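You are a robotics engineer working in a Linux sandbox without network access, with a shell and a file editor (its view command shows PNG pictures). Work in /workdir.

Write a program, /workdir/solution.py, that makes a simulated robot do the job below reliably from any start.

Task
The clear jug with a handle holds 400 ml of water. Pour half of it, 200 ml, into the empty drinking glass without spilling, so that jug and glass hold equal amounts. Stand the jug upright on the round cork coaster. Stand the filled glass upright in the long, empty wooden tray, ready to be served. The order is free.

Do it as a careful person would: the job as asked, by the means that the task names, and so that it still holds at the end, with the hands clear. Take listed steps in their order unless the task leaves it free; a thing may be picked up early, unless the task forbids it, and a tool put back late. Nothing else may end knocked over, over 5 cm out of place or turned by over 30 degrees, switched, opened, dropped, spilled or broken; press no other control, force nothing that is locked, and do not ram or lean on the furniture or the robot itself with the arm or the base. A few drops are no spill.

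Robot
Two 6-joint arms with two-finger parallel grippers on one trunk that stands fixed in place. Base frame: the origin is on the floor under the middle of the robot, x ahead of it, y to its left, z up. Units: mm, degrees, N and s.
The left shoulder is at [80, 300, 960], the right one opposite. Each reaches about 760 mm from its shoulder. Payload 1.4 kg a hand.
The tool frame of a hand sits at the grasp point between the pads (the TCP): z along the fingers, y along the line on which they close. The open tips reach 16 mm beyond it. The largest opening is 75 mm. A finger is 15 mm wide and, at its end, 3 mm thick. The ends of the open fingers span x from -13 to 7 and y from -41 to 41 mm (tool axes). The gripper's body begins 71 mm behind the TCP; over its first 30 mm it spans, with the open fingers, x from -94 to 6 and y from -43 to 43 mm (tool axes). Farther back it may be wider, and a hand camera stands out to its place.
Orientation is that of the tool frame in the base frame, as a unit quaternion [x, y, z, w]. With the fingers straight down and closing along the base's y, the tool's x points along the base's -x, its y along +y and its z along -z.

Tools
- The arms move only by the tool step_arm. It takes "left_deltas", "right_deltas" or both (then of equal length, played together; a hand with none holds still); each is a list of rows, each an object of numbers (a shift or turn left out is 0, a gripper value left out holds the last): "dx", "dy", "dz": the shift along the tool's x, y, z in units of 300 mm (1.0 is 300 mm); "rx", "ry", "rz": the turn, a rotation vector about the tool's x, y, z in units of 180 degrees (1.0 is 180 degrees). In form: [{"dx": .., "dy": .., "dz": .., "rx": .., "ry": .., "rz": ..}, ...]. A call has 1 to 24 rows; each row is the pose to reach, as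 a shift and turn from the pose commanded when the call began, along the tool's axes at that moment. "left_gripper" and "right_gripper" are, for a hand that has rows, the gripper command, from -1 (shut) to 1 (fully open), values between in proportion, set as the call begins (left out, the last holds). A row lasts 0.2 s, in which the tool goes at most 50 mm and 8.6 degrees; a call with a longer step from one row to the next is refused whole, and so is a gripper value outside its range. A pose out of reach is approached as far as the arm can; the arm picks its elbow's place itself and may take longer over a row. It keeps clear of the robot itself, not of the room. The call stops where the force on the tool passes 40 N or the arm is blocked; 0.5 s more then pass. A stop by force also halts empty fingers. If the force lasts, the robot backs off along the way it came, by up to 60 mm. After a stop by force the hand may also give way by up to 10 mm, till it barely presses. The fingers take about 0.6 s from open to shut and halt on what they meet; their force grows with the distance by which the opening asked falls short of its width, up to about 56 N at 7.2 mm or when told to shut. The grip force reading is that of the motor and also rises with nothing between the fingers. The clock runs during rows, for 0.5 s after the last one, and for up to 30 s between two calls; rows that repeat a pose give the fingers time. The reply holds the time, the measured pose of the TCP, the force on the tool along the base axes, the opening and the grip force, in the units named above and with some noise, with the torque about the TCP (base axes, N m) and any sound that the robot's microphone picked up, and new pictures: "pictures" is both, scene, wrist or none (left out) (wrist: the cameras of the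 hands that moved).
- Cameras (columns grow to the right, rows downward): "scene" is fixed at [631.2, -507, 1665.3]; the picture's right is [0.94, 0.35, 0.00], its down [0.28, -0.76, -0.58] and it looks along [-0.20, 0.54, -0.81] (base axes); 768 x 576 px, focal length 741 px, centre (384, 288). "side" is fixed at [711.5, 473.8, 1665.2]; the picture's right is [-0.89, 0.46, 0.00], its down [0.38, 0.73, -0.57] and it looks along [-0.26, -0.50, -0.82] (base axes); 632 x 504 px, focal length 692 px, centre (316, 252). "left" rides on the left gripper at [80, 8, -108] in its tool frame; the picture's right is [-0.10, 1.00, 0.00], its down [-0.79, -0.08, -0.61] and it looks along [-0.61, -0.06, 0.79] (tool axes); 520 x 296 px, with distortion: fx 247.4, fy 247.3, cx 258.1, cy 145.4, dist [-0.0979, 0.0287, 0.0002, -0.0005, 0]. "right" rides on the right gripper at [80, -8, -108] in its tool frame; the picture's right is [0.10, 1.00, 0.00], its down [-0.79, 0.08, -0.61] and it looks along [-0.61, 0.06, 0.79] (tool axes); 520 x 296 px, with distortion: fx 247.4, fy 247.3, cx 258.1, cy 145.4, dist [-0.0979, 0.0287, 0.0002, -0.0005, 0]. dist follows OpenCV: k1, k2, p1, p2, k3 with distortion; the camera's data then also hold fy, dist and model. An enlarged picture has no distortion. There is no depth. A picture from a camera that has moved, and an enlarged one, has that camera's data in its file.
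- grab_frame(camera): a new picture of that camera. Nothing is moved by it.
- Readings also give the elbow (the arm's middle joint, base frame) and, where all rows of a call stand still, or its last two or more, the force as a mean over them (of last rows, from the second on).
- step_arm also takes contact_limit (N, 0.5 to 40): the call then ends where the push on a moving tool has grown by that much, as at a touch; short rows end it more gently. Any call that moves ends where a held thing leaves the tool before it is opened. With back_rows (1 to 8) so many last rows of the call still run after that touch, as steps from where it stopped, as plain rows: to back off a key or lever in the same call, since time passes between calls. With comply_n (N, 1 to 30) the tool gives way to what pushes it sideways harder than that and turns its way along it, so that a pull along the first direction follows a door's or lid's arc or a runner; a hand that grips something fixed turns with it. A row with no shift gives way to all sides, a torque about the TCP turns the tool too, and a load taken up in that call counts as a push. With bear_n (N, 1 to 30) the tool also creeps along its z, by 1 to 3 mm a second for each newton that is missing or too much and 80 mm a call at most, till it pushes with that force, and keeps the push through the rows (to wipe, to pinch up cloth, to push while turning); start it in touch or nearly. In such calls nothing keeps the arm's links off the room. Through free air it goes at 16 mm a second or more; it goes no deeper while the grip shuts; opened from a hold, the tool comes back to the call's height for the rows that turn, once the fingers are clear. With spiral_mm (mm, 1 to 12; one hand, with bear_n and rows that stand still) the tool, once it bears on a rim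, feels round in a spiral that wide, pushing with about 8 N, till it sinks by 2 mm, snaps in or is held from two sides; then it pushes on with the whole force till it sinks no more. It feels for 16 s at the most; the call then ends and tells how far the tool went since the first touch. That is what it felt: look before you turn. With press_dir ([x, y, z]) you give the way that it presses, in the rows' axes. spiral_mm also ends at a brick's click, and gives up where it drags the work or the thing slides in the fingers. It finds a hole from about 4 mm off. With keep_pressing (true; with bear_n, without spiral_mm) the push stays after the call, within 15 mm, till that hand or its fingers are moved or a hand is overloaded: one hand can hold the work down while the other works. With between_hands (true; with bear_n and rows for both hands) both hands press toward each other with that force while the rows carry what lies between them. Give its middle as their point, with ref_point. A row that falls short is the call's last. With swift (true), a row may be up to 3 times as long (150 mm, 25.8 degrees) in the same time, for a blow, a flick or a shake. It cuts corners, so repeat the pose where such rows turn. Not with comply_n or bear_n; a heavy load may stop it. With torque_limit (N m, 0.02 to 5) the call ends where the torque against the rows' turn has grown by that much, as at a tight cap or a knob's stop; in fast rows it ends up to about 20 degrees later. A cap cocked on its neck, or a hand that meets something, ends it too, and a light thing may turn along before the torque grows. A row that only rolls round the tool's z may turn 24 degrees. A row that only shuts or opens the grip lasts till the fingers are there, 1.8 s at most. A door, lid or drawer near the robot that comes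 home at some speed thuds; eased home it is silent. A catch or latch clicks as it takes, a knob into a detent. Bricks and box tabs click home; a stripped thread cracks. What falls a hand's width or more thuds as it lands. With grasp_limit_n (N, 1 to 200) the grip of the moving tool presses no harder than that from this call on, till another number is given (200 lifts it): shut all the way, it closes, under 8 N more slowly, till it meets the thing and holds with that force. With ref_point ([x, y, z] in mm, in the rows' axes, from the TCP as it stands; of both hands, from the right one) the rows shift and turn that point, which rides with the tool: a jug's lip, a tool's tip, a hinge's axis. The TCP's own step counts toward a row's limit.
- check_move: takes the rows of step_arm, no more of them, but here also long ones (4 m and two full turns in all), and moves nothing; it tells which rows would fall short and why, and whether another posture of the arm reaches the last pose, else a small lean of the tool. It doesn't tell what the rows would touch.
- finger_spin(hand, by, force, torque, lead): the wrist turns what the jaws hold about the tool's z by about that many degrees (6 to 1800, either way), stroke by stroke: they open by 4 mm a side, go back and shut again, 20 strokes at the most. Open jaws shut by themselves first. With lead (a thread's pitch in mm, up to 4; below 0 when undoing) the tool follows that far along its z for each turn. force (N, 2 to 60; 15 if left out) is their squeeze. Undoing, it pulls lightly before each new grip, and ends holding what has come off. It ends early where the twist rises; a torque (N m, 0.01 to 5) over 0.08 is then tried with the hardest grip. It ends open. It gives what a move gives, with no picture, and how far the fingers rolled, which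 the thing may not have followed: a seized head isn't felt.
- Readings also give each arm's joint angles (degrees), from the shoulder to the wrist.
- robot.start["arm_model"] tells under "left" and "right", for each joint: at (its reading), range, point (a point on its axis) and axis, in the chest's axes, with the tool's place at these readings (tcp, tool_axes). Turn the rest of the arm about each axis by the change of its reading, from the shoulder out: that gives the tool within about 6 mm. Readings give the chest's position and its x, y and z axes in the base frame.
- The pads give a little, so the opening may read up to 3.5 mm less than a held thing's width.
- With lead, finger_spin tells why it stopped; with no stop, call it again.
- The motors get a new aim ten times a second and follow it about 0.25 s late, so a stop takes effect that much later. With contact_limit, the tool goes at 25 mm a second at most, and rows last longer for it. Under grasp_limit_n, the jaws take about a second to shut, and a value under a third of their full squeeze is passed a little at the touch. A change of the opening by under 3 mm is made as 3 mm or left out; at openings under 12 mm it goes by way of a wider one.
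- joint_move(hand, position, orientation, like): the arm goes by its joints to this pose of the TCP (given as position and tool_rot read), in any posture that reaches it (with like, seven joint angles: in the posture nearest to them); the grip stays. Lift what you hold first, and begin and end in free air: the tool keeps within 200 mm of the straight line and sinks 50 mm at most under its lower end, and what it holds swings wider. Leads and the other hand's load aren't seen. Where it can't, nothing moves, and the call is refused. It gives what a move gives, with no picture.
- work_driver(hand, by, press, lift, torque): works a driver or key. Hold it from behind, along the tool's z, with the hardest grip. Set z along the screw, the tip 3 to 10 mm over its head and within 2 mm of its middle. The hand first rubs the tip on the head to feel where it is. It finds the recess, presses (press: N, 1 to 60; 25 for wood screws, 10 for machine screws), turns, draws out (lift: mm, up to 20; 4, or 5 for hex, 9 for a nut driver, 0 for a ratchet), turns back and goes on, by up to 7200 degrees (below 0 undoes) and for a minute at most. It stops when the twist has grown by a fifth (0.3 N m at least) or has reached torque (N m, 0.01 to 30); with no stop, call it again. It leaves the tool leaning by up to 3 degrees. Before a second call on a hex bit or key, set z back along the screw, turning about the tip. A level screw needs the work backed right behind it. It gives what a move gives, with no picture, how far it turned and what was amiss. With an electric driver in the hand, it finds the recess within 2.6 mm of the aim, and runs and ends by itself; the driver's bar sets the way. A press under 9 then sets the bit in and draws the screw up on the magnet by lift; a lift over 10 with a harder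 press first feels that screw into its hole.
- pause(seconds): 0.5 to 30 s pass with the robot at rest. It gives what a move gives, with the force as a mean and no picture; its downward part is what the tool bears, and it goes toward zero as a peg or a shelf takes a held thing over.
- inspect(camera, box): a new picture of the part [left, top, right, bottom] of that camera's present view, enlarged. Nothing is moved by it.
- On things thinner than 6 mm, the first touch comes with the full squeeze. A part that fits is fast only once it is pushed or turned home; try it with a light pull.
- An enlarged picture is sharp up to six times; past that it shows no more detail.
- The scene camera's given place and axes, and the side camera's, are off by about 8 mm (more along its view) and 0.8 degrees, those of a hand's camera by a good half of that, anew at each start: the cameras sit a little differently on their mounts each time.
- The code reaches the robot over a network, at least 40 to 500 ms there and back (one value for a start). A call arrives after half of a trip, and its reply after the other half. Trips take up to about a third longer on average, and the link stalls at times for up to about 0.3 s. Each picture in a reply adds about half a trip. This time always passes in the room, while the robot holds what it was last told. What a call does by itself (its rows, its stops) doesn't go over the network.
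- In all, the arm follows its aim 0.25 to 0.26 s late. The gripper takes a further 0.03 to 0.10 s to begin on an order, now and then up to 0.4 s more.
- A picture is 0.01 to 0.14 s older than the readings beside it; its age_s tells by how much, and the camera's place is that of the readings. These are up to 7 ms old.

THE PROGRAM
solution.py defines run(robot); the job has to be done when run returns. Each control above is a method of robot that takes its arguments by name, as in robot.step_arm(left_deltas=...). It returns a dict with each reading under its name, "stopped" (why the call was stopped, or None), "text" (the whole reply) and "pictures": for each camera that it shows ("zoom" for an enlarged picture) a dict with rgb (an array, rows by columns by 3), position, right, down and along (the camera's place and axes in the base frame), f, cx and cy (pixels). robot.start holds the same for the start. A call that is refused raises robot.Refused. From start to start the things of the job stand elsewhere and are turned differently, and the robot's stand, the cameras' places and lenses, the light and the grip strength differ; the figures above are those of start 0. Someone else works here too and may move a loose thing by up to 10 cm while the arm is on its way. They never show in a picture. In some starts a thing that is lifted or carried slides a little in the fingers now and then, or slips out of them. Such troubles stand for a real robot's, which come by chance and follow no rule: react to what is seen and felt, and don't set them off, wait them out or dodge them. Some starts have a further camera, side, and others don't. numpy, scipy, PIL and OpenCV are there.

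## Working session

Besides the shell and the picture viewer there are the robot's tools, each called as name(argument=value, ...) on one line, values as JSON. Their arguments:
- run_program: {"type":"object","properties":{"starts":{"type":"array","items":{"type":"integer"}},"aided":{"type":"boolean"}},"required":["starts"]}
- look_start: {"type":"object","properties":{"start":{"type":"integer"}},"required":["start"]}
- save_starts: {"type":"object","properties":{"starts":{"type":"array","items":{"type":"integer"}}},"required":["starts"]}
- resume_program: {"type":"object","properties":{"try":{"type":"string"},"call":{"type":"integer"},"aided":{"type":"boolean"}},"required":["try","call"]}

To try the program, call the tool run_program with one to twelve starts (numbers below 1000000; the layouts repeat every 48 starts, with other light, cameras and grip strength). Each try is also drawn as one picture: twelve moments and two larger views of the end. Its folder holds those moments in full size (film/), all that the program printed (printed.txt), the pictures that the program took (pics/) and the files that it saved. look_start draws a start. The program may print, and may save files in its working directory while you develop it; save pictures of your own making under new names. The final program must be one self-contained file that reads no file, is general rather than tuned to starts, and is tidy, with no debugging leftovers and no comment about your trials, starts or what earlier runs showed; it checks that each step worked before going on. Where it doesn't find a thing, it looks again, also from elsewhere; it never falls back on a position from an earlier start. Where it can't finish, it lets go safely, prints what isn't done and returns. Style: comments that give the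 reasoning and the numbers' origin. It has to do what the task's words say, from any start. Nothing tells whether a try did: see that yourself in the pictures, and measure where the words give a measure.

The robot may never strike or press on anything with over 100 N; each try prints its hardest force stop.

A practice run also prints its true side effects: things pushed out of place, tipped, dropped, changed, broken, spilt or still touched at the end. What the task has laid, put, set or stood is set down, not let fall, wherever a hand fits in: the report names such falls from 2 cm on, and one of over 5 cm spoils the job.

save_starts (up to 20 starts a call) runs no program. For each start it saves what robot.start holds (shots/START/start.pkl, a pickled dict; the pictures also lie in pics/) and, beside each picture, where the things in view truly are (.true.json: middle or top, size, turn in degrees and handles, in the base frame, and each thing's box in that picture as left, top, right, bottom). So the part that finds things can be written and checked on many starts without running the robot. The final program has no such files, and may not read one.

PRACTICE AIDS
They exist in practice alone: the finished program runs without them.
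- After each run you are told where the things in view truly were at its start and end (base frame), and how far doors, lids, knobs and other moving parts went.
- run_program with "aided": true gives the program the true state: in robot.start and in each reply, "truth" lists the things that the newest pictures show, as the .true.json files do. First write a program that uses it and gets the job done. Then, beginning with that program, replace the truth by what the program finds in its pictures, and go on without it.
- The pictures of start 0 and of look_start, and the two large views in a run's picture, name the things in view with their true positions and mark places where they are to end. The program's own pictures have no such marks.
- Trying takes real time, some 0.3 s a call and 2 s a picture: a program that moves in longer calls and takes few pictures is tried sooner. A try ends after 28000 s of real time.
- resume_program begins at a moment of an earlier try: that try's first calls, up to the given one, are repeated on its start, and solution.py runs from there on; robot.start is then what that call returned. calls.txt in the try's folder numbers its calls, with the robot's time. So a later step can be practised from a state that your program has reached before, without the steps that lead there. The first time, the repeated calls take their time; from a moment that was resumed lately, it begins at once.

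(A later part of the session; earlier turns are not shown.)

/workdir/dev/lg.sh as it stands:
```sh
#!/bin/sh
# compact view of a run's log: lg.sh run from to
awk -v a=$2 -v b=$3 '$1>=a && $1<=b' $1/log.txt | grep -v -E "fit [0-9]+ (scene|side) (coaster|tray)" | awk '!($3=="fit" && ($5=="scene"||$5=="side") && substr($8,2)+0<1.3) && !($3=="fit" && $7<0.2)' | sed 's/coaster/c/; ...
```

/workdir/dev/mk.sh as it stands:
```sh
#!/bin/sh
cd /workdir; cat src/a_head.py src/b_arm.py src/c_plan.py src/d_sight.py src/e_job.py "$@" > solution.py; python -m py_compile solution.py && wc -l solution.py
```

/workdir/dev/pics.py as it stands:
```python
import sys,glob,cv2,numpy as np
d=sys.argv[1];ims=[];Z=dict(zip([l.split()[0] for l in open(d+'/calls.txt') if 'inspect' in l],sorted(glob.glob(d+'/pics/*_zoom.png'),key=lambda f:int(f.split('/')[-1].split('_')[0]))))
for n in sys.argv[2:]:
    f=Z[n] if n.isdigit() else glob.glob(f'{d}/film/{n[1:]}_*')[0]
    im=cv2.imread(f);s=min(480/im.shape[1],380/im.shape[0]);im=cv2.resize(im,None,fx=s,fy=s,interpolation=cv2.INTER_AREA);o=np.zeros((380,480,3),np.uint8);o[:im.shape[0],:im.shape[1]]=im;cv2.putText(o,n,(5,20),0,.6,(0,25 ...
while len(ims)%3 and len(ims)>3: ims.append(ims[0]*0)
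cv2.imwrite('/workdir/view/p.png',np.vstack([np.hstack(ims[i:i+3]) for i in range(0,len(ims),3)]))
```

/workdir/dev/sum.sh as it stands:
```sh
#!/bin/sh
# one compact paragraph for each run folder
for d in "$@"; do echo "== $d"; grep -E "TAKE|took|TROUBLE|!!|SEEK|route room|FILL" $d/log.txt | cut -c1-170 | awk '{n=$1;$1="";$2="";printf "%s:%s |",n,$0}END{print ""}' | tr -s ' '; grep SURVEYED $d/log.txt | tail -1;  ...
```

run_program(starts=[39,40], aided=true)

```text
start 39: the program ran to its end; ended at 951 s after 709 calls; force stops 0; side effects: water jug tipped; spilled 390 ml or g; water jug was dropped, not set down; something was spilt; picture: runs/064_start39/film.png
truly, at the start (base frame, mm): water jug middle [566.0, -125.0, 834.0], turned 103.0 degrees; tumbler middle [500.0, 128.0, 796.0], turned 117.0 degrees; coaster top [397.0, -154.0, 756.0], turned 70.0 degrees; string tray top [748.0, 99.0, 754.0], turned 82.0 degrees; practice notebook middle [470.0, 350.0, 758.0], turned -84.0 degrees; coaster middle [397.0, -154.0, 753.0], turned 70.0 degrees; pencil middle [440.0, 465.0, 756.0], turned 7.0 degrees; computer mouse middle [730.0, 295.0, 771.0], turned -80.0 degrees; mahogany ukulele middle [477.0, 770.0, 789.0], turned -26.0 degrees; desk lamp arm middle [677.0, 355.0, 1181.0], turned to 0.1 degrees (shut -25.0, open 30.0); string tray middle [748.0, 99.0, 770.0], turned 82.0 degrees; desk pad middle [594.0, 654.0, 751.0], turned -90.0 degrees
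truly, at the end (base frame, mm): water jug middle [615.0, -154.0, 787.0], turned -76.0 degrees; tumbler middle [500.0, 128.0, 796.0], turned 117.0 degrees; coaster top [400.0, -153.0, 756.0], turned 74.0 degrees; string tray top [748.0, 99.0, 754.0], turned 82.0 degrees; pencil middle [440.0, 465.0, 756.0], turned 7.0 degrees; mahogany ukulele middle [477.0, 770.0, 789.0], turned -26.0 degrees; practice notebook middle [470.0, 350.0, 758.0], turned -84.0 degrees; mahogany ukulele g string middle [466.0, 784.0, 818.0], slid to 0.0 (shut 0.0, open 3.0); mahogany ukulele c string middle [476.0, 779.0, 818.0], slid to 0.0 (shut 0.0, open 3.0); mahogany ukulele e string middle [486.0, 774.0, 818.0], slid to 0.0 (shut 0.0, open 3.0); mahogany ukulele a string middle [496.0, 769.0, 818.0], slid to 0.0 (shut 0.0, open 3.0); felt pick middle [351.0, 871.0, 754.0], turned -90.0 degrees
truly, parts that move: desk lamp arm turns from -25 (shut) to 30 (open) degrees: 0.1 at the start, 0.1 to 0.1 on the way, 0.1 at the end; mahogany ukulele g string slides from 0 (shut) to 3 (open) mm: 0 at the start, 0 to 0 on the way, 0 at the end; mahogany ukulele c string slides from 0 (shut) to 3 (open) mm: 0 at the start, 0 to 0 on the way, 0 at the end; mahogany ukulele e string slides from 0 (shut) to 3 (open) mm: 0 at the start, 0 to 0 on the way, 0 at the end; mahogany ukulele a string slides from 0 (shut) to 3 (open) mm: 0 at the start, 0 to 0 on the way, 0 at the end; desk lamp button slides from 0 (shut) to 3 (open) mm: -0 at the start, -0 to -0 on the way, -0 at the end
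Trouble: the jug has turned in the fingers.
Trouble: the right arm stopped: stopped (right hand): the held thing left the tool; the commanded pose is now the measured one.
Trouble: the jug is not to be seen standing anywhere.
Trouble: the jug is not to be seen standing anywhere.
Trouble: the jug is not to be seen standing anywhere.
Trouble: the jug is not to be seen standing anywhere.
Not done: the water is not shared; jug and glass are not seen to stand where they should.

start 40: the program ran to its end; ended at 1053 s after 919 calls; force stops 0; side effects: none; picture: runs/064_start40/film.png
truly, at the start (base frame, mm): water jug middle [456.0, -138.0, 834.0], turned 76.0 degrees; tumbler middle [386.0, 174.0, 796.0], turned 134.0 degrees; coaster top [321.0, -171.0, 756.0], turned -169.0 degrees; string tray top [672.0, -17.0, 754.0], turned -59.0 degrees; practice notebook middle [420.0, 350.0, 758.0], turned -84.0 degrees; coaster middle [321.0, -171.0, 753.0], turned -169.0 degrees; pencil middle [390.0, 465.0, 756.0], turned 7.0 degrees; computer mouse middle [680.0, 295.0, 771.0], turned -80.0 degrees; desk lamp arm middle [627.0, 355.0, 1181.0], turned to 0.1 degrees (shut -25.0, open 30.0); mahogany ukulele middle [427.0, 770.0, 789.0], turned -26.0 degrees; desk pad middle [544.0, 654.0, 751.0], turned -90.0 degrees; string tray middle [672.0, -17.0, 770.0], turned -59.0 degrees; keyboard middle [705.0, 565.0, 765.0], turned -86.0 degrees
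truly, at the end (base frame, mm): water jug middle [351.0, -182.0, 840.0], turned -40.0 degrees; tumbler middle [648.0, 23.0, 800.0], turned 144.0 degrees; coaster top [325.0, -173.0, 756.0], turned -165.0 degrees; string tray top [672.0, -17.0, 754.0], turned -59.0 degrees; pencil middle [390.0, 465.0, 756.0], turned 7.0 degrees; mahogany ukulele middle [427.0, 770.0, 789.0], turned -26.0 degrees; practice notebook middle [420.0, 350.0, 758.0], turned -84.0 degrees; desk pad middle [544.0, 654.0, 751.0], turned -90.0 degrees; felt pick middle [301.0, 871.0, 754.0], turned -90.0 degrees; desk lamp arm middle [627.0, 355.0, 1181.0], turned to 0.1 degrees (shut -25.0, open 30.0)
truly, parts that move: desk lamp arm turns from -25 (shut) to 30 (open) degrees: 0.1 at the start, 0.1 to 0.1 on the way, 0.1 at the end; desk lamp button slides from 0 (shut) to 3 (open) mm: -0 at the start, -0 to -0 on the way, -0 at the end; mahogany ukulele c string slides from 0 (shut) to 3 (open) mm: 0 at the start, 0 to 0 on the way, 0 at the end
Not done: the jug is not on the coaster.
```

```bash
cd /workdir; dev/mk.sh; dev/sum.sh runs/064_start40 runs/064_start39; grep -E "SURVEYED|WITHDRAW" runs/064_start40/log.txt
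```

```text
1711 solution.py
== runs/064_start40
17: TAKE jug right pitch 45 |32: took 7.1 |82: TAKE jug right handle |97: took 15.0 |140: FILL 99 |314: TAKE glass left pitch 42 |326: took 5.8 |369: TAKE jug right handle |386: took 15.0 |422: TAKE jug right handle |436: took 15.3 |467: TAKE jug right handle |481: took 14.6 |512: TAKE jug right handle |526: took 12.9 |558: TAKE jug right handle |573: took 15.3 |604: TAKE jug right handle |622: took 13.6 |657: TAKE jug right handle |658: route room 5 |672: took 15.0 |706: TAKE jug right handle |707: route room -5 |721: took 14.3 |752: SEEK |775: TAKE jug right handle |795: took 14.3 |835: TAKE jug right handle |849: took 14.6 |881: TAKE jug right handle |892: took 15.3 |
919 1049.2 SURVEYED off goal 344 0 fills [395. 415.] poured 198
== runs/064_start39
23: TAKE jug right pitch 45 |39: took 6.7 |100: TAKE jug right handle |115: took 14.8 |135: TROUBLE the jug has turned in the fingers |177: TAKE jug right pitch 45 |191: took 7.8 |243: TAKE jug right handle |258: took 15.4 |280: !! STOP ight hand): the held thing left the tool |282: TROUBLE the right arm stopped: stopped (right hand): the held thing |300: SEEK |365: route room 3 |379: route room 3 |397: TROUBLE the jug is not to be seen standing anywhere |409: SEEK |470: route room 3 |484: route room 3 |502: TROUBLE the jug is not to be seen standing anywhere |513: SEEK |575: route room 3 |589: route room 3 |607: TROUBLE the jug is not to be seen standing anywhere |618: SEEK |678: route room 3 |692: route room 3 |709: TROUBLE the jug is not to be seen standing anywhere |
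238 364.4 SURVEYED off goal 11 226 fills [386. 411. 405.] poured 0
 12  10.8 SURVEYED off goal 128 257 fills [] poured 0
 66  92.0 WITHDRAW above aim 2 [ 326. -167.  751.]
 77 101.9 SURVEYED off goal 9 257 fills [395.] poured 0
297 281.3 WITHDRAW above aim 3 [ 324. -166.  753.]
310 293.8 SURVEYED off goal 10 257 fills [395. 415.] poured 198
355 358.2 WITHDRAW above aim 2 [653.  27. 754.]
365 370.1 SURVEYED off goal 350 0 fills [395. 415.] poured 198
408 422.5 WITHDRAW above aim 2 [ 330. -164.  748.]
418 434.9 SURVEYED off goal 347 0 fills [395. 415.] poured 198
453 479.9 WITHDRAW above aim 2 [ 340. -167.  748.]
463 491.9 SURVEYED off goal 344 0 fills [395. 415.] poured 198
498 537.4 WITHDRAW above aim 3 [ 344. -167.  749.]
508 549.3 SURVEYED off goal 341 0 fills [395. 415.] poured 198
543 595.4 WITHDRAW above aim 2 [ 345. -167.  748.]
553 607.6 SURVEYED off goal 335 0 fills [395. 415.] poured 198
589 653.0 WITHDRAW above aim 2 [ 350. -161.  747.]
599 665.2 SURVEYED off goal 331 0 fills [395. 415.] poured 198
640 715.2 WITHDRAW above aim 3 [ 355. -160.  748.]
652 727.2 SURVEYED off goal 324 0 fills [395. 415.] poured 198
689 774.3 WITHDRAW above aim 2 [ 362. -156.  748.]
701 786.5 SURVEYED off goal 318 0 fills [395. 415.] poured 198
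738 834.8 WITHDRAW above aim 2 [ 366. -150.  747.]
765 865.0 SURVEYED off goal 284 0 fills [395. 415.] poured 198
818 918.3 WITHDRAW above aim 1 [ 387. -135.  748.]
831 930.4 SURVEYED off goal 82 0 fills [395. 415.] poured 198
867 979.2 WITHDRAW above aim 2 [ 337. -175.  749.]
877 991.7 SURVEYED off goal 347 0 fills [395. 415.] poured 198
909 1036.7 WITHDRAW above aim 3 [ 335. -170.  748.]
919 1049.2 SURVEYED off goal 344 0 fills [395. 415.] poured 198
```

```bash
cd /workdir; n=$(grep "TAKE jug right handle" runs/064_start39/log.txt | head -1 | awk '{print $1}'); dev/lg.sh runs/064_start39 $((n+12)) $((n+85)) | head -120
```

```text
112 171.6 closing at [0. -0. -0.]
114 174.2 relaxed [0. -0. 0.]
115 177.1 took 14.8
118 178.5 fit 117 scene jug 0.33 s1.7 d [4 -13 2] err [2 -1 4] tilt 4/4 yaw -1
118 178.5 fit 118 side jug 0.76 s1.6 d [5 5 14] err [4 18 16] tilt 4/4 yaw 1
121 178.5 fit 121 scene glass 0.43 s3.2 d [4 -4 3] err [3 3 1] tilt 0/0
121 178.5 track c None [396 -151] 2 t s [753 99] 2 glass s [503 132] 1 off [0 -17 -6] [3 10 8]
121 178.5 review True foot [403. -163. 775.] tilt 4 slid [3. 0. -7.]
122 184.4 swing 37
123 185.5 swing 51
124 186.6 swing 60
125 187.7 swing 56
126 188.8 swing 77
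128 191.5 swing 78
132 193.1 fit 130 scene jug 0.42 s1.7 d [-2 2 -1] err [5 -2 8] tilt 23/23 yaw 1
132 193.1 fit 130 scene jug 0.30 s1.8 d [-4 -2 0] err [12 18 33] tilt 31/23 yaw -9
132 193.1 fit 130 scene jug 0.28 s1.7 d [-3 27 4] err [3 -6 20] tilt 24/23 yaw -24
132 193.1 fit 130 scene jug 0.22 s1.8 d [5 -2 4] err [-15 -24 15] tilt 60/23 yaw 55
132 193.1 WIDE scene
132 193.1 fit 131 side jug 0.43 s1.6 d [-3 22 -2] err [-3 12 8] tilt 23/23 yaw -12
132 193.1 fit 131 side jug 0.22 s1.6 d [6 -1 -5] err [-23 -8 34] tilt 57/23 yaw 8
132 193.1 fit 131 side jug 0.48 s1.6 d [3 45 22] err [6 21 19] tilt 23/23 yaw 0
132 193.1 fit 131 side jug 0.22 s1.6 d [-2 -9 -10] err [-37 -12 26] tilt 62/23 yaw 19
132 193.1 WIDE side
132 193.1 fit 132 right jug 0.27 s1.4 d [-2 0 7] err [1 10 9] tilt 26/23 yaw -8
132 193.1 fit 132 right jug 0.24 s1.8 d [6 9 1] err [-1 -9 10] tilt 31/23 yaw -2
132 193.1 fit 132 right jug 0.22 s1.9 d [-6 2 -8] err [-16 -3 -17] tilt 45/23 yaw -19
132 193.1 fit 132 right jug 0.27 s1.4 d [-12 17 13] err [5 14 13] tilt 25/23 yaw -5
132 193.1 WIDE right
132 193.1 fit 130 scene jug 0.47 s1.7 d [-1 0 -1] err [5 -2 7] tilt 24/23 yaw 1
132 193.1 fit 131 side jug 0.57 s1.6 d [-6 9 -7] err [-1 9 2] tilt 23/23 yaw 1
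132 193.1 fit 132 right jug 0.30 s1.5 d [-9 -6 -5] err [-1 1 4] tilt 25/23 yaw 3
132 193.1 fit 130 scene jug 0.43 s1.7 d [-1 -18 -10] err [5 -2 8] tilt 24/23 yaw 1
132 193.1 fit 131 side jug 0.58 s1.6 d [0 0 0] err [6 21 19] tilt 23/23 yaw 0
132 193.1 fit 132 right jug 0.33 s1.3 d [11 3 -6] err [11 20 14] tilt 20/23 yaw -4
132 193.1 fit 130 scene jug 0.43 s1.7 d [1 -10 -5] err [5 -2 7] tilt 24/23 yaw 1
132 193.1 fit 131 side jug 0.57 s1.6 d [0 6 1] err [4 17 14] tilt 23/23 yaw 0
132 193.1 fit 132 right jug 0.32 s1.3 d [12 11 -1] err [10 19 14] tilt 20/23 yaw -4
135 193.1 fit 135 scene glass 0.42 s3.2 d [4 -3 2] err [3 4 1] tilt 0/0
135 193.1 track c s [396 -151] 2 t s [753 99] 2 glass s [503 132] 1 off [0 -17 -6] [3 11 9]
135 193.1 review True foot [459. -71. 766.] tilt 23 slid [24. -4. 16.]
135 193.1 TROUBLE the jug has turned in the fingers
135 193.1 CLEAR
135 193.1 DELIVER
136 204.1 swing 83
139 205.7 fit 138 scene jug 0.48 s1.9 d [6 -2 10] err [4 -1 7] tilt 23/23 yaw 1
139 205.7 fit 139 side jug 0.59 s1.7 d [1 6 5] err [-1 10 2] tilt 23/23 yaw 1
142 205.7 fit 142 scene glass 0.41 s3.2 d [3 -3 2] err [3 4 1] tilt 0/0
142 205.7 track c s [396 -151] 2 t s [753 99] 2 glass s [503 132] 1 off [0 -17 -6] [3 11 9]
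142 205.7 review True foot [459. -69. 764.] tilt 23 slid [24. -5. 16.]
142 205.7 landing room 16 [396. -151. 769.] lift 45 lean 18
146 217.6 fit 145 scene jug 0.45 s1.7 d [3 2 12] err [3 0 4] tilt 17/17 yaw -1
146 217.6 fit 146 side jug 0.69 s1.7 d [5 20 22] err [3 19 14] tilt 17/17 yaw -1
149 217.6 fit 149 scene glass 0.41 s3.2 d [4 -3 2] err [3 3 1] tilt 0/0
149 217.6 track c None [396 -151] 2 t s [753 99] 2 glass s [503 132] 1 off [0 -17 -6] [3 11 9]
149 217.6 review True foot [400. -147. 799.] tilt 17 slid [24. -5. 15.]
149 217.6 LOWER
150 224.7 lag [-1. 0.7 3. ]
151 226.3 lag [-1.1 0.7 4.6]
152 227.9 lag [-1.2 0.5 3.5]
153 229.6 lag [-0.3 0.1 4.7]
154 231.2 lag [-0.3 0.2 4.7]
155 232.8 lag [-0.1 0.6 7.9]
156 235.0 WITHDRAW above aim 0 [398. -152. 761.]
157 236.4 relaxed [0. -0. -1.]
165 249.5 fit 165 scene jug 0.49 s2.0 d [3 -1 6] err [1 1 1] tilt 1/0 yaw 0
166 249.5 fit 166 side jug 0.61 s1.8 d [6 12 11] err [1 13 8] tilt 0/0 yaw -0
167 249.5 fit 167 scene glass 0.40 s3.2 d [4 -3 2] err [3 4 0] tilt 0/0
170 249.5 fit 170 side glass 0.29 s2.8 d [2 2 2] err [1 11 5] tilt 1/0
171 249.5 track c None [396 -151] 2 t s [753 99] 2 jug s [415 -155] 2 glass s [503 132] 1 off [0 -17 -6] [4 10 10]
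171 249.5 SURVEYED off goal 19 226 fills [386. 411.] poured 0
172 271.4 mount right [0.9 4.1 6. ] 0.82
173 271.4 fit 173 right jug 0.47 s1.0 d [0 5 3] err [-1 6 4] tilt 1/0 yaw 2
173 271.4 locate jug 0.47 [0 1 3] err [0 4 3] tilt 0/0 yaw 2
173 271.4 water jug 70.5:0.88 (405 ml) 63.2:0.32 (363 ml) [0]
176 271.4 fit 176 scene jug 0.49 s2.0 d [4 -2 7] err [1 1 1] tilt 1/0 yaw -0
177 271.4 fit 177 scene glass 0.39 s3.2 d [4 -3 2] err [3 4 1] tilt 0/0
177 271.4 track c None [396 -151] 2 t s [753 99] 2 jug s [415 -155] 2 glass s [503 132] 1 off [0 -17 -6] [4 10 11]
177 271.4 TAKE jug right pitch 45
181 289.4 fit 181 right jug 0.28 s1.3 d [11 5 -2] err [7 7 0] tilt 3/0 yaw 2
181 289.4 locate jug 0.28 [1 2 -2] err [1 6 0] tilt 0/0 yaw 2
184 289.4 fit 184 scene jug 0.36 s1.9 d [3 -1 4] err [-1 3 -3] tilt 0/0 yaw -0
```

```bash
cd /workdir; awk '$1>=356 && $1<=366' runs/064_start40/log.txt | grep -E "coaster|track" | cut -c1-170; echo; dev/lg.sh runs/064_start39 236 284 | grep -v " fit " | head -60; sed -n 258,284p runs/064_start39/calls.txt | tr '\n' ' '
```

```text
362 370.1     fit 362 scene coaster 0.13 s0.5 from guess [3 3 0] 
362 370.1     fit 362 scene coaster 0.29 s0.5 from guess [ 0 -1 -1] 
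362 370.1     fit 362 scene coaster 0.32 s0.5 from guess [1 3 0] 
362 370.1     fit 362 scene coaster 0.19 s0.5 from guess [5 0 1] 
362 370.1     fit 362 scene coaster 0.11 s0.5 from guess [ 0 -2  1] 
362 370.1     fit 362 scene coaster 0.12 s0.5 from guess [-5 -1  0] 
363 370.1     fit 363 side coaster 0.38 s0.6 from guess [ 3  6 -3] 
363 370.1     fit 363 side coaster 0.55 s0.6 from guess [-3 -1  0] 
363 370.1     fit 363 side coaster 0.33 s0.6 from guess [ 2 -2 -2] 
363 370.1     fit 363 side coaster 0.40 s0.6 from guess [-1  3  0] 
363 370.1     fit 363 side coaster 0.23 s0.6 from guess [-3 -4  2] 
363 370.1     fit 363 side coaster 0.35 s0.6 from guess [-2 -3  3] 
365 370.1   track coaster moved [643  -9] 1 tray still [675 -12] 2 jug still [ 331 -166] 2 glass still [649  26] 2 off [-2 -1  0] [ 6 18  7]

238 364.4 track c None [397 -149] 2 t s [754 101] 2 jug s [408 -150] 2 glass s [504 134] 1 off [1 -15 -6] [6 12 10]
238 364.4 SURVEYED off goal 11 226 fills [386. 411. 405.] poured 0
239 378.0 mount right [0.9 4.1 6. ] 0.82
240 378.0 locate jug 0.42 [-4 3 2] err [0 4 2] tilt 0/0 yaw -4
240 378.0 water jug 69.5:0.87 (400 ml) 63.2:0.42 (363 ml) [0]
243 378.0 track c None [397 -149] 2 t s [754 101] 2 jug s [408 -150] 2 glass s [504 134] 1 off [1 -15 -6] [6 12 10]
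243 378.0 TAKE jug right handle
247 389.6 locate jug 0.40 [-5 -6 1] err [-3 -1 2] tilt 0/0 yaw 3
250 393.6 locate jug 0.42 [0 -1 -2] err [-3 -2 0] tilt 0/0 yaw 2
253 393.6 track c None [395 -148] 2 t s [752 102] 2 jug s [406 -148] 2 glass s [502 136] 1 off [-1 -14 -5] [4 13 10]
255 401.9 closing at [-0. 1. -1.]
257 404.5 relaxed [0. -0. 0.]
258 407.5 took 15.4
264 408.9 track c None [392 -151] 2 t s [749 99] 2 glass s [499 133] 1 off [-3 -17 -5] [0 13 12]
264 408.9 review True foot [391. -154. 775.] tilt 4 slid [3. 0. -1.]
265 414.8 swing 46
266 415.9 swing 58
267 417.1 swing 64
268 418.1 swing 76
270 420.7 swing 78
276 422.3 track c None [392 -151] 2 t s [749 99] 2 glass s [499 133] 1 off [-3 -17 -5] [0 13 12]
276 422.3 review True foot [439. -89. 777.] tilt 5 slid [5. 2. -2.]
277 428.0 swing 79
278 429.1 swing 67
279 430.3 swing 75
280 431.8 !! STOP ight hand): the held thing left the tool
280 431.8 swing 20
282 434.1 swing 0
282 434.1 TROUBLE the right arm stopped: stopped (right hand): the held thing 
282 434.1 CLEAR
282 434.1 WITHDRAW above aim 0 [516. 2. 865.]
283 435.5 relaxed [0. 0. -0.]
258 407.5 s step_arm 259 408.9 s step_arm 260 409.2 s inspect 261 409.7 s inspect 262 410.5 s inspect 263 411.2 s inspect 264 413.1 s inspect 265 414.8 s joint_move 266 415.9 s joint_move 267 417.1 s joint_move 268 418.1 s joint_move 269 419.7 s pause 270 420.7 s joint_move 271 422.3 s pause 272 422.6 s inspect 273 423.1 s inspect 274 424.0 s inspect 275 424.9 s inspect 276 426.6 s inspect 277 428.0 s joint_move 278 429.1 s joint_move 279 430.3 s joint_move 280 431.8 s joint_move 281 433.1 s pause 282 434.1 s joint_move 283 435.5 s step_arm 284 436.7 s step_arm 
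```

```bash
cd /workdir; sed -n 1,330p src/d_sight.py
```

```text
# ---------------------------------------------------------------- what the things look like
# Clear glass has no colour to go by, only fine lines: rims, outlines, the edge of the water.
# Each thing is a set of such lines, measured off enlarged pictures, in its own frame.

HEIGHTS = {"jug": 167, "glass": 92, "coaster": 6, "tray": 40}
WALLS = {"jug": ([0, 20, 40, 65, 90, 115, 140, 167], [43.8, 45.5, 46.9, 46.2, 43, 40, 38, 40.3]),
         "glass": ([0, 92], [35.2, 39.8])}  # heights, and the outer radius at each
HANDLE = np.array([[54, 0, 148], [68, 0, 143], [76.5, 0, 135], [82, 0, 120], [81, 0, 98], [74.5, 0, 79.5],
                   [67, 0, 61], [53.5, 0, 50]])  # its middle line
# The edge of a finger as its own camera sees it; y counts outward from the pad.
FINGER = np.array([[-39.1, 0.7, -29.9], [-6.5, -0.4, 13.4], [7.1, 1.2, 19.5], [5.7, 7.5, -8.4],
                   [8.6, 22.5, -52.2], [7.7, 23.5, -59.5]])
THICK = 2.5  # of the walls
# Heights from which the water counts. They take in the rounding of the floors, and are set so
# that the task's 400 ml stand 69.5 mm high in the jug, as they are seen to, and 200 ml 65 mm in the glass.
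FLOORS = {"jug": 2.0, "glass": 12.0}


def volume(name, level):
    """The ml that stand in a vessel up to this height."""
    z = np.linspace(FLOORS[name], level, 50)
    return np.pi * np.mean((np.interp(z, *WALLS[name]) - THICK) ** 2) * (level - FLOORS[name]) / 1000


def level_of(name, amount):
    """How high so many ml stand in a vessel."""
    heights = np.linspace(FLOORS[name], HEIGHTS[name], 20)
    return np.interp(amount, [volume(name, height) for height in heights], heights)


def around(name, pose, pad):
    """Points that enclose a thing with a border."""
    radius = {"jug": 75, "glass": 40, "coaster": 50, "tray": 135}[name] + pad
    return moved(pose, np.vstack([ring(radius, -pad / 2), ring(radius, HEIGHTS[name] + pad / 2)]))


def dense(corners, steps):
    corners = np.asarray(corners, float)
    marks = np.linspace(0, len(corners) - 1, steps * (len(corners) - 1) + 1)
    return np.stack([np.interp(marks, np.arange(len(corners)), column) for column in corners.T], -1)


def round_points(radius, degrees, z):
    angle = np.radians(degrees)
    return np.stack(np.broadcast_arrays(radius * np.cos(angle), radius * np.sin(angle), z), -1)


def flared(radius, degrees, z):
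    """Points on the jug's wall, which the spout draws out by 11 mm at the rim."""
    spout = 11 * np.exp(-(wrapped(degrees - 180) / 22) ** 2) * np.clip((z - 136) / 31, 0, 1)
    return round_points(radius + spout, degrees, z)


def outline(name, eye, fine, level=None):
    """The lines that a thing shows to an eye at this place in its frame.

    fine sets their steps, and level is the height of the water in the glass, if that is known.
    """
    toward = bearing(eye)[..., None]
    around = np.linspace(0, 360, 24 * fine + 1)
    front = toward + np.linspace(-60, 60, 5 * fine + 1)
    if name == "coaster":
        return [round_points(49.5, around, 6), round_points(50, front, 0)]
    if name == "tray":
        corners = np.array([[1, 1, 1], [-1, 1, 1], [-1, -1, 1], [1, -1, 1], [1, 1, 1]])
        return [dense(corners * size, 4 * fine) for size in ([125, 65, 40], [121, 61, 40], [125, 65, 0])]
    z = np.linspace(5, HEIGHTS[name] - 5, (12 if name == "jug" else 7) * fine)
    radius = np.interp(z, *WALLS[name])
    # The outline of a turned shape lies where the line of sight grazes it.
    graze = (radius + np.gradient(radius, z) * (eye[..., 2:] - z)) / np.hypot(eye[..., :1], eye[..., 1:2])
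    graze = np.degrees(np.arccos(graze.clip(-1, 1)))
    foot = round_points(WALLS[name][1][0], front, 0.5)
    if name == "glass":
        water = [round_points(np.interp(level, *WALLS[name]) - THICK, around[::2], level)] if level else []
        return [round_points(38.4, around, 91.3), round_points(33, around[::2], 10), foot, *water,
                round_points(radius, toward - graze, z), round_points(radius, toward + graze, z)]
    bar, half = dense(HANDLE, fine), np.array([6, 7.6, 6])
    aside = np.cross(np.gradient(bar, axis=0), bar - eye[..., None, :]) * half
    aside *= half / np.linalg.norm(aside, axis=-1, keepdims=True)
    return [flared(39, around, 167), foot, bar + aside, bar - aside,
            flared(radius, toward - graze, z), flared(radius, toward + graze, z)]


def climb(rate, mean, spread, rounds=7, count=140):
    """Seeks the peak of rate: draws trials, then draws anew like the best of them, and so on.

    Gives the best trial, its rating, and the spread that is left.
    """
    random = np.random.default_rng(0)
    best = mean = np.asarray(mean, float)
    spread = np.diag(spread) if np.ndim(spread) == 1 else spread
    for _ in range(rounds):
        trials = np.vstack([best, mean + random.standard_normal((count, len(mean))) @ spread])
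        ratings = rate(trials)
        top = trials[np.argsort(-ratings)[:count // 8]]
        scatter = 0.6 * (top - mean).T @ (top - mean) / len(top) + 0.4 * spread.T @ spread
        best, mean, spread = top[0], top.mean(0), np.linalg.cholesky(scatter + 1e-9 * np.eye(len(mean))).T
    return best, ratings.max(), spread


def nudged(pose, pivot, changes):
    """A pose shifted and turned (mm and a rotation vector, base axes) about a point."""
    return shift(*(pivot + changes[..., :3]).T) @ rotated(changes[..., 3:]) @ shift(*-pivot) @ pose


class View:
    """A picture with its camera, in which things are found by laying their outlines over it."""

    def __init__(self, picture, offset=0.0):
        self.rgb = picture["rgb"].astype(np.float32)
        self.camera = shift(*(picture["position"] + offset))
        self.camera[:3, :3] = np.c_[picture["right"], picture["down"], picture["along"]]
        self.focus, self.centre = picture["f"], np.array([picture["cx"], picture["cy"]]) - 0.5
        self.free = np.ones(self.rgb.shape[:2], np.uint8)  # not behind the camera's own fingers
        self.level = None  # of the water in the glass
        self.fields = {}

    def pixels(self, poses, points):
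        local = moved(inverse(self.camera) @ poses, points)
        return (self.centre + self.focus * local[..., :2] / local[..., 2:].clip(1)).astype(np.float32)

    def eye(self, poses):
        return moved(inverse(poses), self.camera[None, :3, 3])[..., 0, :]

    def scale(self, point):
        """Pixels for a mm at a point."""
        return self.focus / np.linalg.norm(point - self.camera[:3, 3])

    def field(self, blur):
        """For each pixel, how clearly a line runs there and which way, blurred by so many pixels.

        The strength is taken against the neighbourhood and the grain, so that a faint line counts
        like a bold one in any light. The way is kept as twice and four times the angle: then light
        on dark is the same as dark on light, and lines that run across cancel out.
        """
        blur = round(2 * blur) / 2
        if not self.fields:
            grey = cv2.GaussianBlur(self.rgb.mean(2), None, 1)
            way = cv2.Scharr(grey, -1, 0, 1) - 1j * cv2.Scharr(grey, -1, 1, 0)
            power = abs(way) ** 2 + 1e-6
            grain = 6 * np.median(power) + 1
            clear = self.free * power / np.sqrt((cv2.GaussianBlur(power, None, 2.5) + grain) * (power + grain))
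            twice = way ** 2 / power
            self.fields[0] = (np.dstack([twice, twice ** 2]) * clear[..., None] / 2).astype(np.complex64).view(np.float32)
        if blur not in self.fields:
            self.fields[blur] = cv2.GaussianBlur(self.fields[0], None, blur)
        return self.fields[blur]

    @staticmethod
    def sample(image, pixels):
        rows = pixels.reshape(-1, *pixels.shape[-2:])
        values = [cv2.remap(image, part, None, cv2.INTER_LINEAR) for part in np.array_split(rows, len(rows) // 30000 + 1)]
        return np.concatenate(values).reshape(pixels.shape[:-1] + image.shape[2:])

    def match(self, poses, lines, blur):
        """How well the picture bears out these lines at each pose: about 0 for none, 1 for all."""
        marks = []
        for line in lines:
            pixels = self.pixels(poses, line)
            way = np.diff(pixels, axis=-2).view(np.complex64)[..., 0]
            twice = way.conj() ** 2 / (abs(way) ** 2 + 1e-9)
            seen = self.sample(self.field(blur), (pixels[..., 1:, :] + pixels[..., :-1, :]) / 2).view(np.complex64)
            marks.append((seen[..., 0] * twice + seen[..., 1] * twice ** 2).real.mean(-1))
        # The root favours a pose that explains all lines fairly over one that explains a few well.
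        roots = np.sqrt(np.clip(marks, -0.1, None) + 0.15)
        return np.average(roots, 0, [line.shape[-2] for line in lines]) ** 2 - 0.15

    def wooden(self, poses, name):
        """The share of the coaster's or tray's top that has the warm colour of wood and cork."""
        x, y = choices(np.linspace(-1, 1, 5), (-1, 0, 1))
        points = np.c_[x, y, 0 * x + 1] * ([110, 52, 35] if name == "tray" else [30, 30, 6])
        red, green, blue = np.moveaxis(self.sample(self.rgb, self.pixels(poses, points)), -1, 0)
        return ((red > 1.25 * blue + 8) & (red > 1.03 * green) & (red < 1.7 * green)).mean(-1)

    def rate(self, name, poses, blur, fine=1):
        rating = self.match(poses, outline(name, self.eye(poses), fine, self.level), blur)
        return rating * self.wooden(poses, name) if name in ("coaster", "tray") else rating

    def fit(self, name, guess, aside, up, tilt, anchor=None):
        """The pose near a guess that the picture bears out best, and how well.

        aside, up and tilt tell by how much the guess is typically off, where it tilts about the
        point anchor.
        """
        middle = moved(guess, [[0, 0, HEIGHTS[name] / 2]])[0]
        anchor = middle if anchor is None else anchor
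        doubt = np.array([aside, aside, up, tilt, tilt, 6 if name in ("jug", "tray") else 0.01])
        scale = self.scale(middle)

        def rate(poses, blur, fine):
            change = poses @ inverse(guess)
            change = np.c_[moved(change, [anchor])[:, 0] - anchor, rotation_of(change)]
            return self.rate(name, poses, blur * scale, fine) - 0.004 * ((change / doubt) ** 2).sum(-1)

        count = 1500 + int(10 * aside ** 2)
        trials = nudged(guess, anchor, np.random.default_rng(0).standard_normal((count, 6)) * doubt)
        ratings, fits = rate(trials, 2.5, 1), []
        for _ in range(4):
            pose = trials[ratings.argmax()]
            ratings[np.linalg.norm(trials[:, :3, 3] - pose[:3, 3], axis=1) < 0.7 * min(aside, 15)] = -1
            pivot = middle + pose[:3, 3] - guess[:3, 3]
            change, _, spread = climb(lambda changes: rate(nudged(pose, pivot, changes), 1.5, 1), np.zeros(6),
                                      np.minimum(doubt, [5, 5, 5, 3, 3, 6]))
            change, rating, spread = climb(lambda changes: rate(nudged(pose, pivot, changes), 0.7, 2), change, 1.5 * spread)
            fits.append((nudged(pose, pivot, change), rating, pivot + change[:3], spread))
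        pose, _, pivot, spread = max(fits, key=lambda fit: fit[1])
        change, rating, _ = climb(lambda changes: rate(nudged(pose, pivot, changes), 0.7, 2), np.zeros(6), 3 * spread, 10)
        return nudged(pose, pivot, change), rating

    def fit_standing(self, name, guess, *doubts):
        """The same for a thing that may be turned any way. The jug's handle only shows once its body is in place."""
        pose, rating = self.fit(name, guess, *doubts)
        turned = self.spun(name, pose, 1)
        if angle_between(pose, turned) > 7:
            other = self.fit(name, guess @ turn("z", heading_of(turned) - heading_of(guess)), *doubts)
            # The true handle adds about 0.1 to the rating; a stray line that looks like it, a few hundredths.
            if other[1] > rating + 0.04:
                return other
        return pose, rating

    def fit_held(self, hold, guess):
        """The same for a vessel in a hand, whose reading is off by some mm and degrees."""
        return self.fit(hold.name, guess, 9, 9, 0.5 if self.overhead(hold) else 5, hold.arm.pose[:3, 3])

    def overhead(self, hold):
        """Whether this looks down into the glass. All its lines then run near the rim, and any lean seems to fit."""
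        ray = self.camera[:3, 3] - hold.pose[:3, 3]
        return hold.name == "glass" and ray[2] > 1.8 * np.hypot(*ray[:2])

    def turned_held(self, hold):
        """The likeliest pose of a held vessel that may have turned far, above all about the line between the pads."""
        hand = hold.arm.pose
        changes = np.random.default_rng(0).standard_normal((20000, 6)) * [7, 7, 7, 18, 25, 12]
        poses = hand @ shift(*changes[:, :3].T) @ rotated(changes[:, 3:]) @ inverse(hold.planned)
        ratings, fits = self.rate(hold.name, poses, 4 * self.scale(hold.pose[:3, 3])), []
        for _ in range(4):
            best = ratings.argmax()
            ratings[np.linalg.norm(changes[:, 3:] - changes[best, 3:], axis=1) < 12] = -1
            fits.append(self.fit(hold.name, poses[best], 5, 5, 4, hand[:3, 3]))
        return max(fits, key=lambda fit: fit[1])[0]

    def water(self, name, pose):
        """Heights in an upright vessel, and how clearly the edge of the water shows at each."""
        z = np.arange(14, HEIGHTS[name] - 7, 0.25)[:, None]
        radius, toward = np.interp(z, *WALLS[name]) - THICK, bearing(self.eye(pose))
        arcs = [round_points(radius, toward + np.linspace(*ends, 40), z) for ends in ((-70, 70), (100, 260))]
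        return z[:, 0], np.mean([self.match(pose, [arc], 0.5 * self.scale(pose[:3, 3])) for arc in arcs], 0)

    def blank(self, name, pose):
        """Hides the lines of a thing, so that they aren't taken for another's."""
        for line in outline(name, self.eye(pose), 2):
            width = round(5 * self.scale(pose[:3, 3]))
            cv2.polylines(self.free, [self.pixels(pose, line).round().astype(np.int32)], False, 0, max(width, 2))
        self.fields = {}

    def search(self, name, count, near=None):
        """The likeliest few places of a thing on the part of the desk that is in reach, or near a place."""
        step = 8 if name == "tray" else 5
        poses = standing(*choices(np.arange(220, 880, step), np.arange(-440, 320, step),
                                  np.arange(0, 180, 6) if name == "tray" else [0]))
        if near is not None:
            poses = poses[distance(poses, near) < 140]
        middles = self.sample(self.free, self.pixels(poses, [[0, 0, HEIGHTS[name] / 2]]))[:, 0]
        poses = poses[middles > 0]
        if name in ("coaster", "tray") and len(poses):
            poses = poses[self.wooden(poses, name) > 0.45]
        if not len(poses):
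            return []
        blur = 0.5 * step * self.scale(poses[:, :3, 3].mean(0))
        ratings, places = self.rate(name, poses, blur), []
        while len(places) < count and ratings.max() > 0:
            place = poses[ratings.argmax()]
            ratings[distance(poses, place) < 25] = 0
            places.append(self.spun(name, place, 2))
        return places

    def spun(self, name, place, blur):
        """The jug at this place, turned to where handle and spout show, to blur mm. Other things as they are."""
        if name != "jug":
            return place
        turned = place @ turn("z", np.arange(0, 360, 2 * blur))
        return turned[self.rate(name, turned, blur * self.scale(place[:3, 3]), 2).argmax()]


def finger_lines(opening):
    edge = dense(FINGER, 8) + [0, opening / 2, 0]
    return [edge, edge * [1, -1, 1]]


def mount_error(view, arm):
    """How far a hand's camera sits from its given place, in the tool frame, told by the open fingers."""
    lines = finger_lines(arm.opening)

    def rate(errors, blur):
        return view.match(arm.pose @ shift(*-errors.T), lines, blur)

    error, _, spread = climb(lambda errors: rate(errors, 2), np.zeros(3), [5, 4, 6])
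    error, rating, _ = climb(lambda errors: rate(errors, 0), error, 2 * spread)
    return error, rating


def hide_hand(view, arm):
    """Blanks the camera's own fingers and the rail that they run on."""
    fingers = [np.vstack([line, [[8, line[-1, 1], -85], [-60, line[0, 1], -65]]]) for line in finger_lines(arm.opening)]
    rail = [[6, -50, -66], [6, 50, -66], [6, 50, -110], [6, -50, -110]]
    for part in (*fingers, rail):
        cv2.fillPoly(view.free, [view.pixels(arm.pose, part).astype(np.int32)], 0)
    view.free = cv2.erode(view.free, np.ones((7, 7), np.uint8))


def levelled(pose, anchor):
    """Stands a pose upright by turning it about a point."""
    axis = np.cross(pose[:3, 2], [0, 0, 1])
    return nudged(pose, anchor, np.r_[0, 0, 0, np.degrees(axis)])


def enlarged(robot, camera, pose=None, points=None):
    """A picture of the part of a camera's view that holds these points, or of all of it."""
    lens = robot.start["pictures"][camera]
    size = lens["rgb"].shape[1::-1]
    box = np.array([(0, 0), size])
    if points is not None:
        local = moved(inverse(pose), points)
        rays = local[:, :2] / local[:, 2:].clip(20)
        squares, (k1, k2) = (rays ** 2).sum(1, keepdims=True).clip(0, 2), lens.get("dist", (0, 0))[:2]
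        pixels = [lens["cx"], lens["cy"]] + lens["f"] * rays * (1 + k1 * squares + k2 * squares ** 2)
        part = np.clip([pixels.min(0), pixels.max(0)], 0, size)
        box = part if (part[1] - part[0]).min() > 30 else box
```

```bash
cd /workdir; for f in runs/*/solution.py; do echo "$(basename $(dirname $f) | cut -c1-3) $(grep -h -E "^HANDLE_GRIP|def handle_grip" -A0 $f | head -1)"; done | uniq -f1; ls dev | tr '\n' ' '; grep -n -i -E "depth|deep" runs/0[01]*/solution.py | awk -F: '{$1="";$2="";print}' | sort | uniq -c | sort -rn | head -20; python dev/pics.py runs/064_start39 260 261 272 273 130 131
```

```text
003 
020 HANDLE_GRIP = shift(78, 0, 101) @ pointing(90, 15) @ shift(0, 0, 6)
023 HANDLE_GRIP = shift(80.5, 0, 100) @ pointing(90, 15) @ shift(0, 0, 6)
026 
027 HANDLE_GRIP = shift(80.5, 0, 100) @ pointing(90, 15) @ shift(0, 0, 6)
032 
033 HANDLE_GRIP = shift(80.5, 0, 100) @ pointing(90, 15) @ shift(0, 0, 6)
034 
036 HANDLE_GRIP = shift(80.5, 0, 100) @ pointing(90, 15) @ shift(0, 0, 6)
037 
041 HANDLE_GRIP = shift(80.5, 0, 100) @ pointing(90, 15) @ shift(0, 0, 6)
042 
045 HANDLE_GRIP = shift(80.5, 0, 100) @ pointing(90, 15) @ shift(0, 0, 6)
054 
055 HANDLE_GRIP = shift(80.5, 0, 100) @ pointing(90, 15) @ shift(0, 0, 6)
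061 
064 HANDLE_GRIP = shift(80.5, 0, 100) @ pointing(90, 15) @ shift(0, 0, 6)
aik.py arm.py base.py cal1.py cal2.py cal3.py cal4.py data.py dbg.py dump.py e1.py e2.py e3.py e4.py e5.py e6.py e7.py e8.py ed.py eng0.py eng1.py ev.py ev1.py ev2.py ev3.py ev4.py ev5.py ev6.py ev7.py exp_body.py exp_dump.py exp_fric.py final_060.py fine.py flow.sh good_048.py job_aided.py last.py lg.sh mk.sh mock.py mocks.sh mont.py noside.py off.out off.py off2.py off3.py pics.py refit.py resume.py slide.py src_031 src_033 src_035 src_041 src_047 src_055 src_060 src_aided src_mid sum.sh summ.py t1.py t2.py t_5.py t_6.py t_7.py t_blk.py t_false.py t_fill.py t_map.py t_mv.py t_obl.py t_p.py t_room.py t_serve.py t_show.py t_steep.py t_w.py t_yaw.py t_yaw2.py topv.py trace.py wide1.py ws.py ws2.py ws3.py ws4.py ws5.py x_block.py       2       for pitch,depth in((35,8),(55,10)) 
      1       for z,deep,pitch,roll in((96,10,14,0),(88,10,14,0),(104,10,14,0),(96,2,14,0),(96,16,14,0),(96,6,22,0),(88,6,22,0),(96,6,16,-10),(88,6,16,-15),(104,2,14,0)) 
      1       for z,deep,pitch,rad,op in((100,10,14,76,40),(100,10,14,76,30),(100,6,14,78,32),(104,8,18,78,32),(108,8,14,78,32),(100,8,22,78,32),(96,12,18,76,32),(112,8,14,78,32)) 
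      1       for z,deep,pitch,al,op in((108,8,20,45,40),(108,8,20,30,50),(100,8,20,45,40),(116,8,20,45,40),(108,14,20,45,40),(108,1,20,45,40),(108,8,28,45,40),(108,12,25,30,50),(106,8,20,60,36)) 
      1       for pitch,depth,turn in((60,10,-30),(45,12,30)) 
      1       for pitch,depth,by in((60,10,-30),(45,12,30)) 
      1       def test(name,H,r,m,P,head,pitch,side,depth,turn=0,comz=50) 
      1       def test(name,H,r,m,P,head,pitch,side,depth,by=0,comz=50) 
      1           print((z,deep,pitch,roll),' | '.join(out),'end',np.subtract(J['centre'],J0['centre']),J['yaw']-J0['yaw'])
      1           print((z,deep,pitch,rad,op),' | '.join(out),'end',np.subtract(J['centre'],J0['centre']),J['yaw']-J0['yaw'])
      1           print((z,deep,pitch,al,op),' | '.join(out),'end',np.subtract(J['centre'],J0['centre']),J['yaw']-J0['yaw'])
      1           g=shift(rad,0,z)@pointing(90,pitch)@shift(0,0,deep)
      1           g=shift(78,0,z)@pointing(180-al,pitch)@shift(0,0,deep)
      1           g=shift(76,0,z)@pointing(90,pitch)@turn('z',roll)@shift(0,0,deep)
      1           g=shift(0,side*r,H-depth)@pointing(0,pitch);O=standing(P[0],P[1],head)
      1           R=tool(0,pitch);g=pose(R,[0,side*r,H-depth]);O=pose(rz(head),[P[0],P[1],750])
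      1           J=test('water jug',166,36,0.7,P,head,pitch,1,depth,turn=turn);print('end',J['centre'],J['yaw'],J['tilt'])
      1           J=test('water jug',166,36,0.7,P,head,pitch,1,depth,by=by);print('end',J['centre'],J['yaw'],J['tilt'])
      1           G=test('tumbler',92,37.5,0.25,G['centre'],az+20,pitch,1,depth,turn=-10);print('end',G['centre'],G['tilt'])
      1           G=test('tumbler',92,37.5,0.25,G['centre'],az+20,pitch,1,depth,by=-10);print('end',G['centre'],G['tilt'])
```

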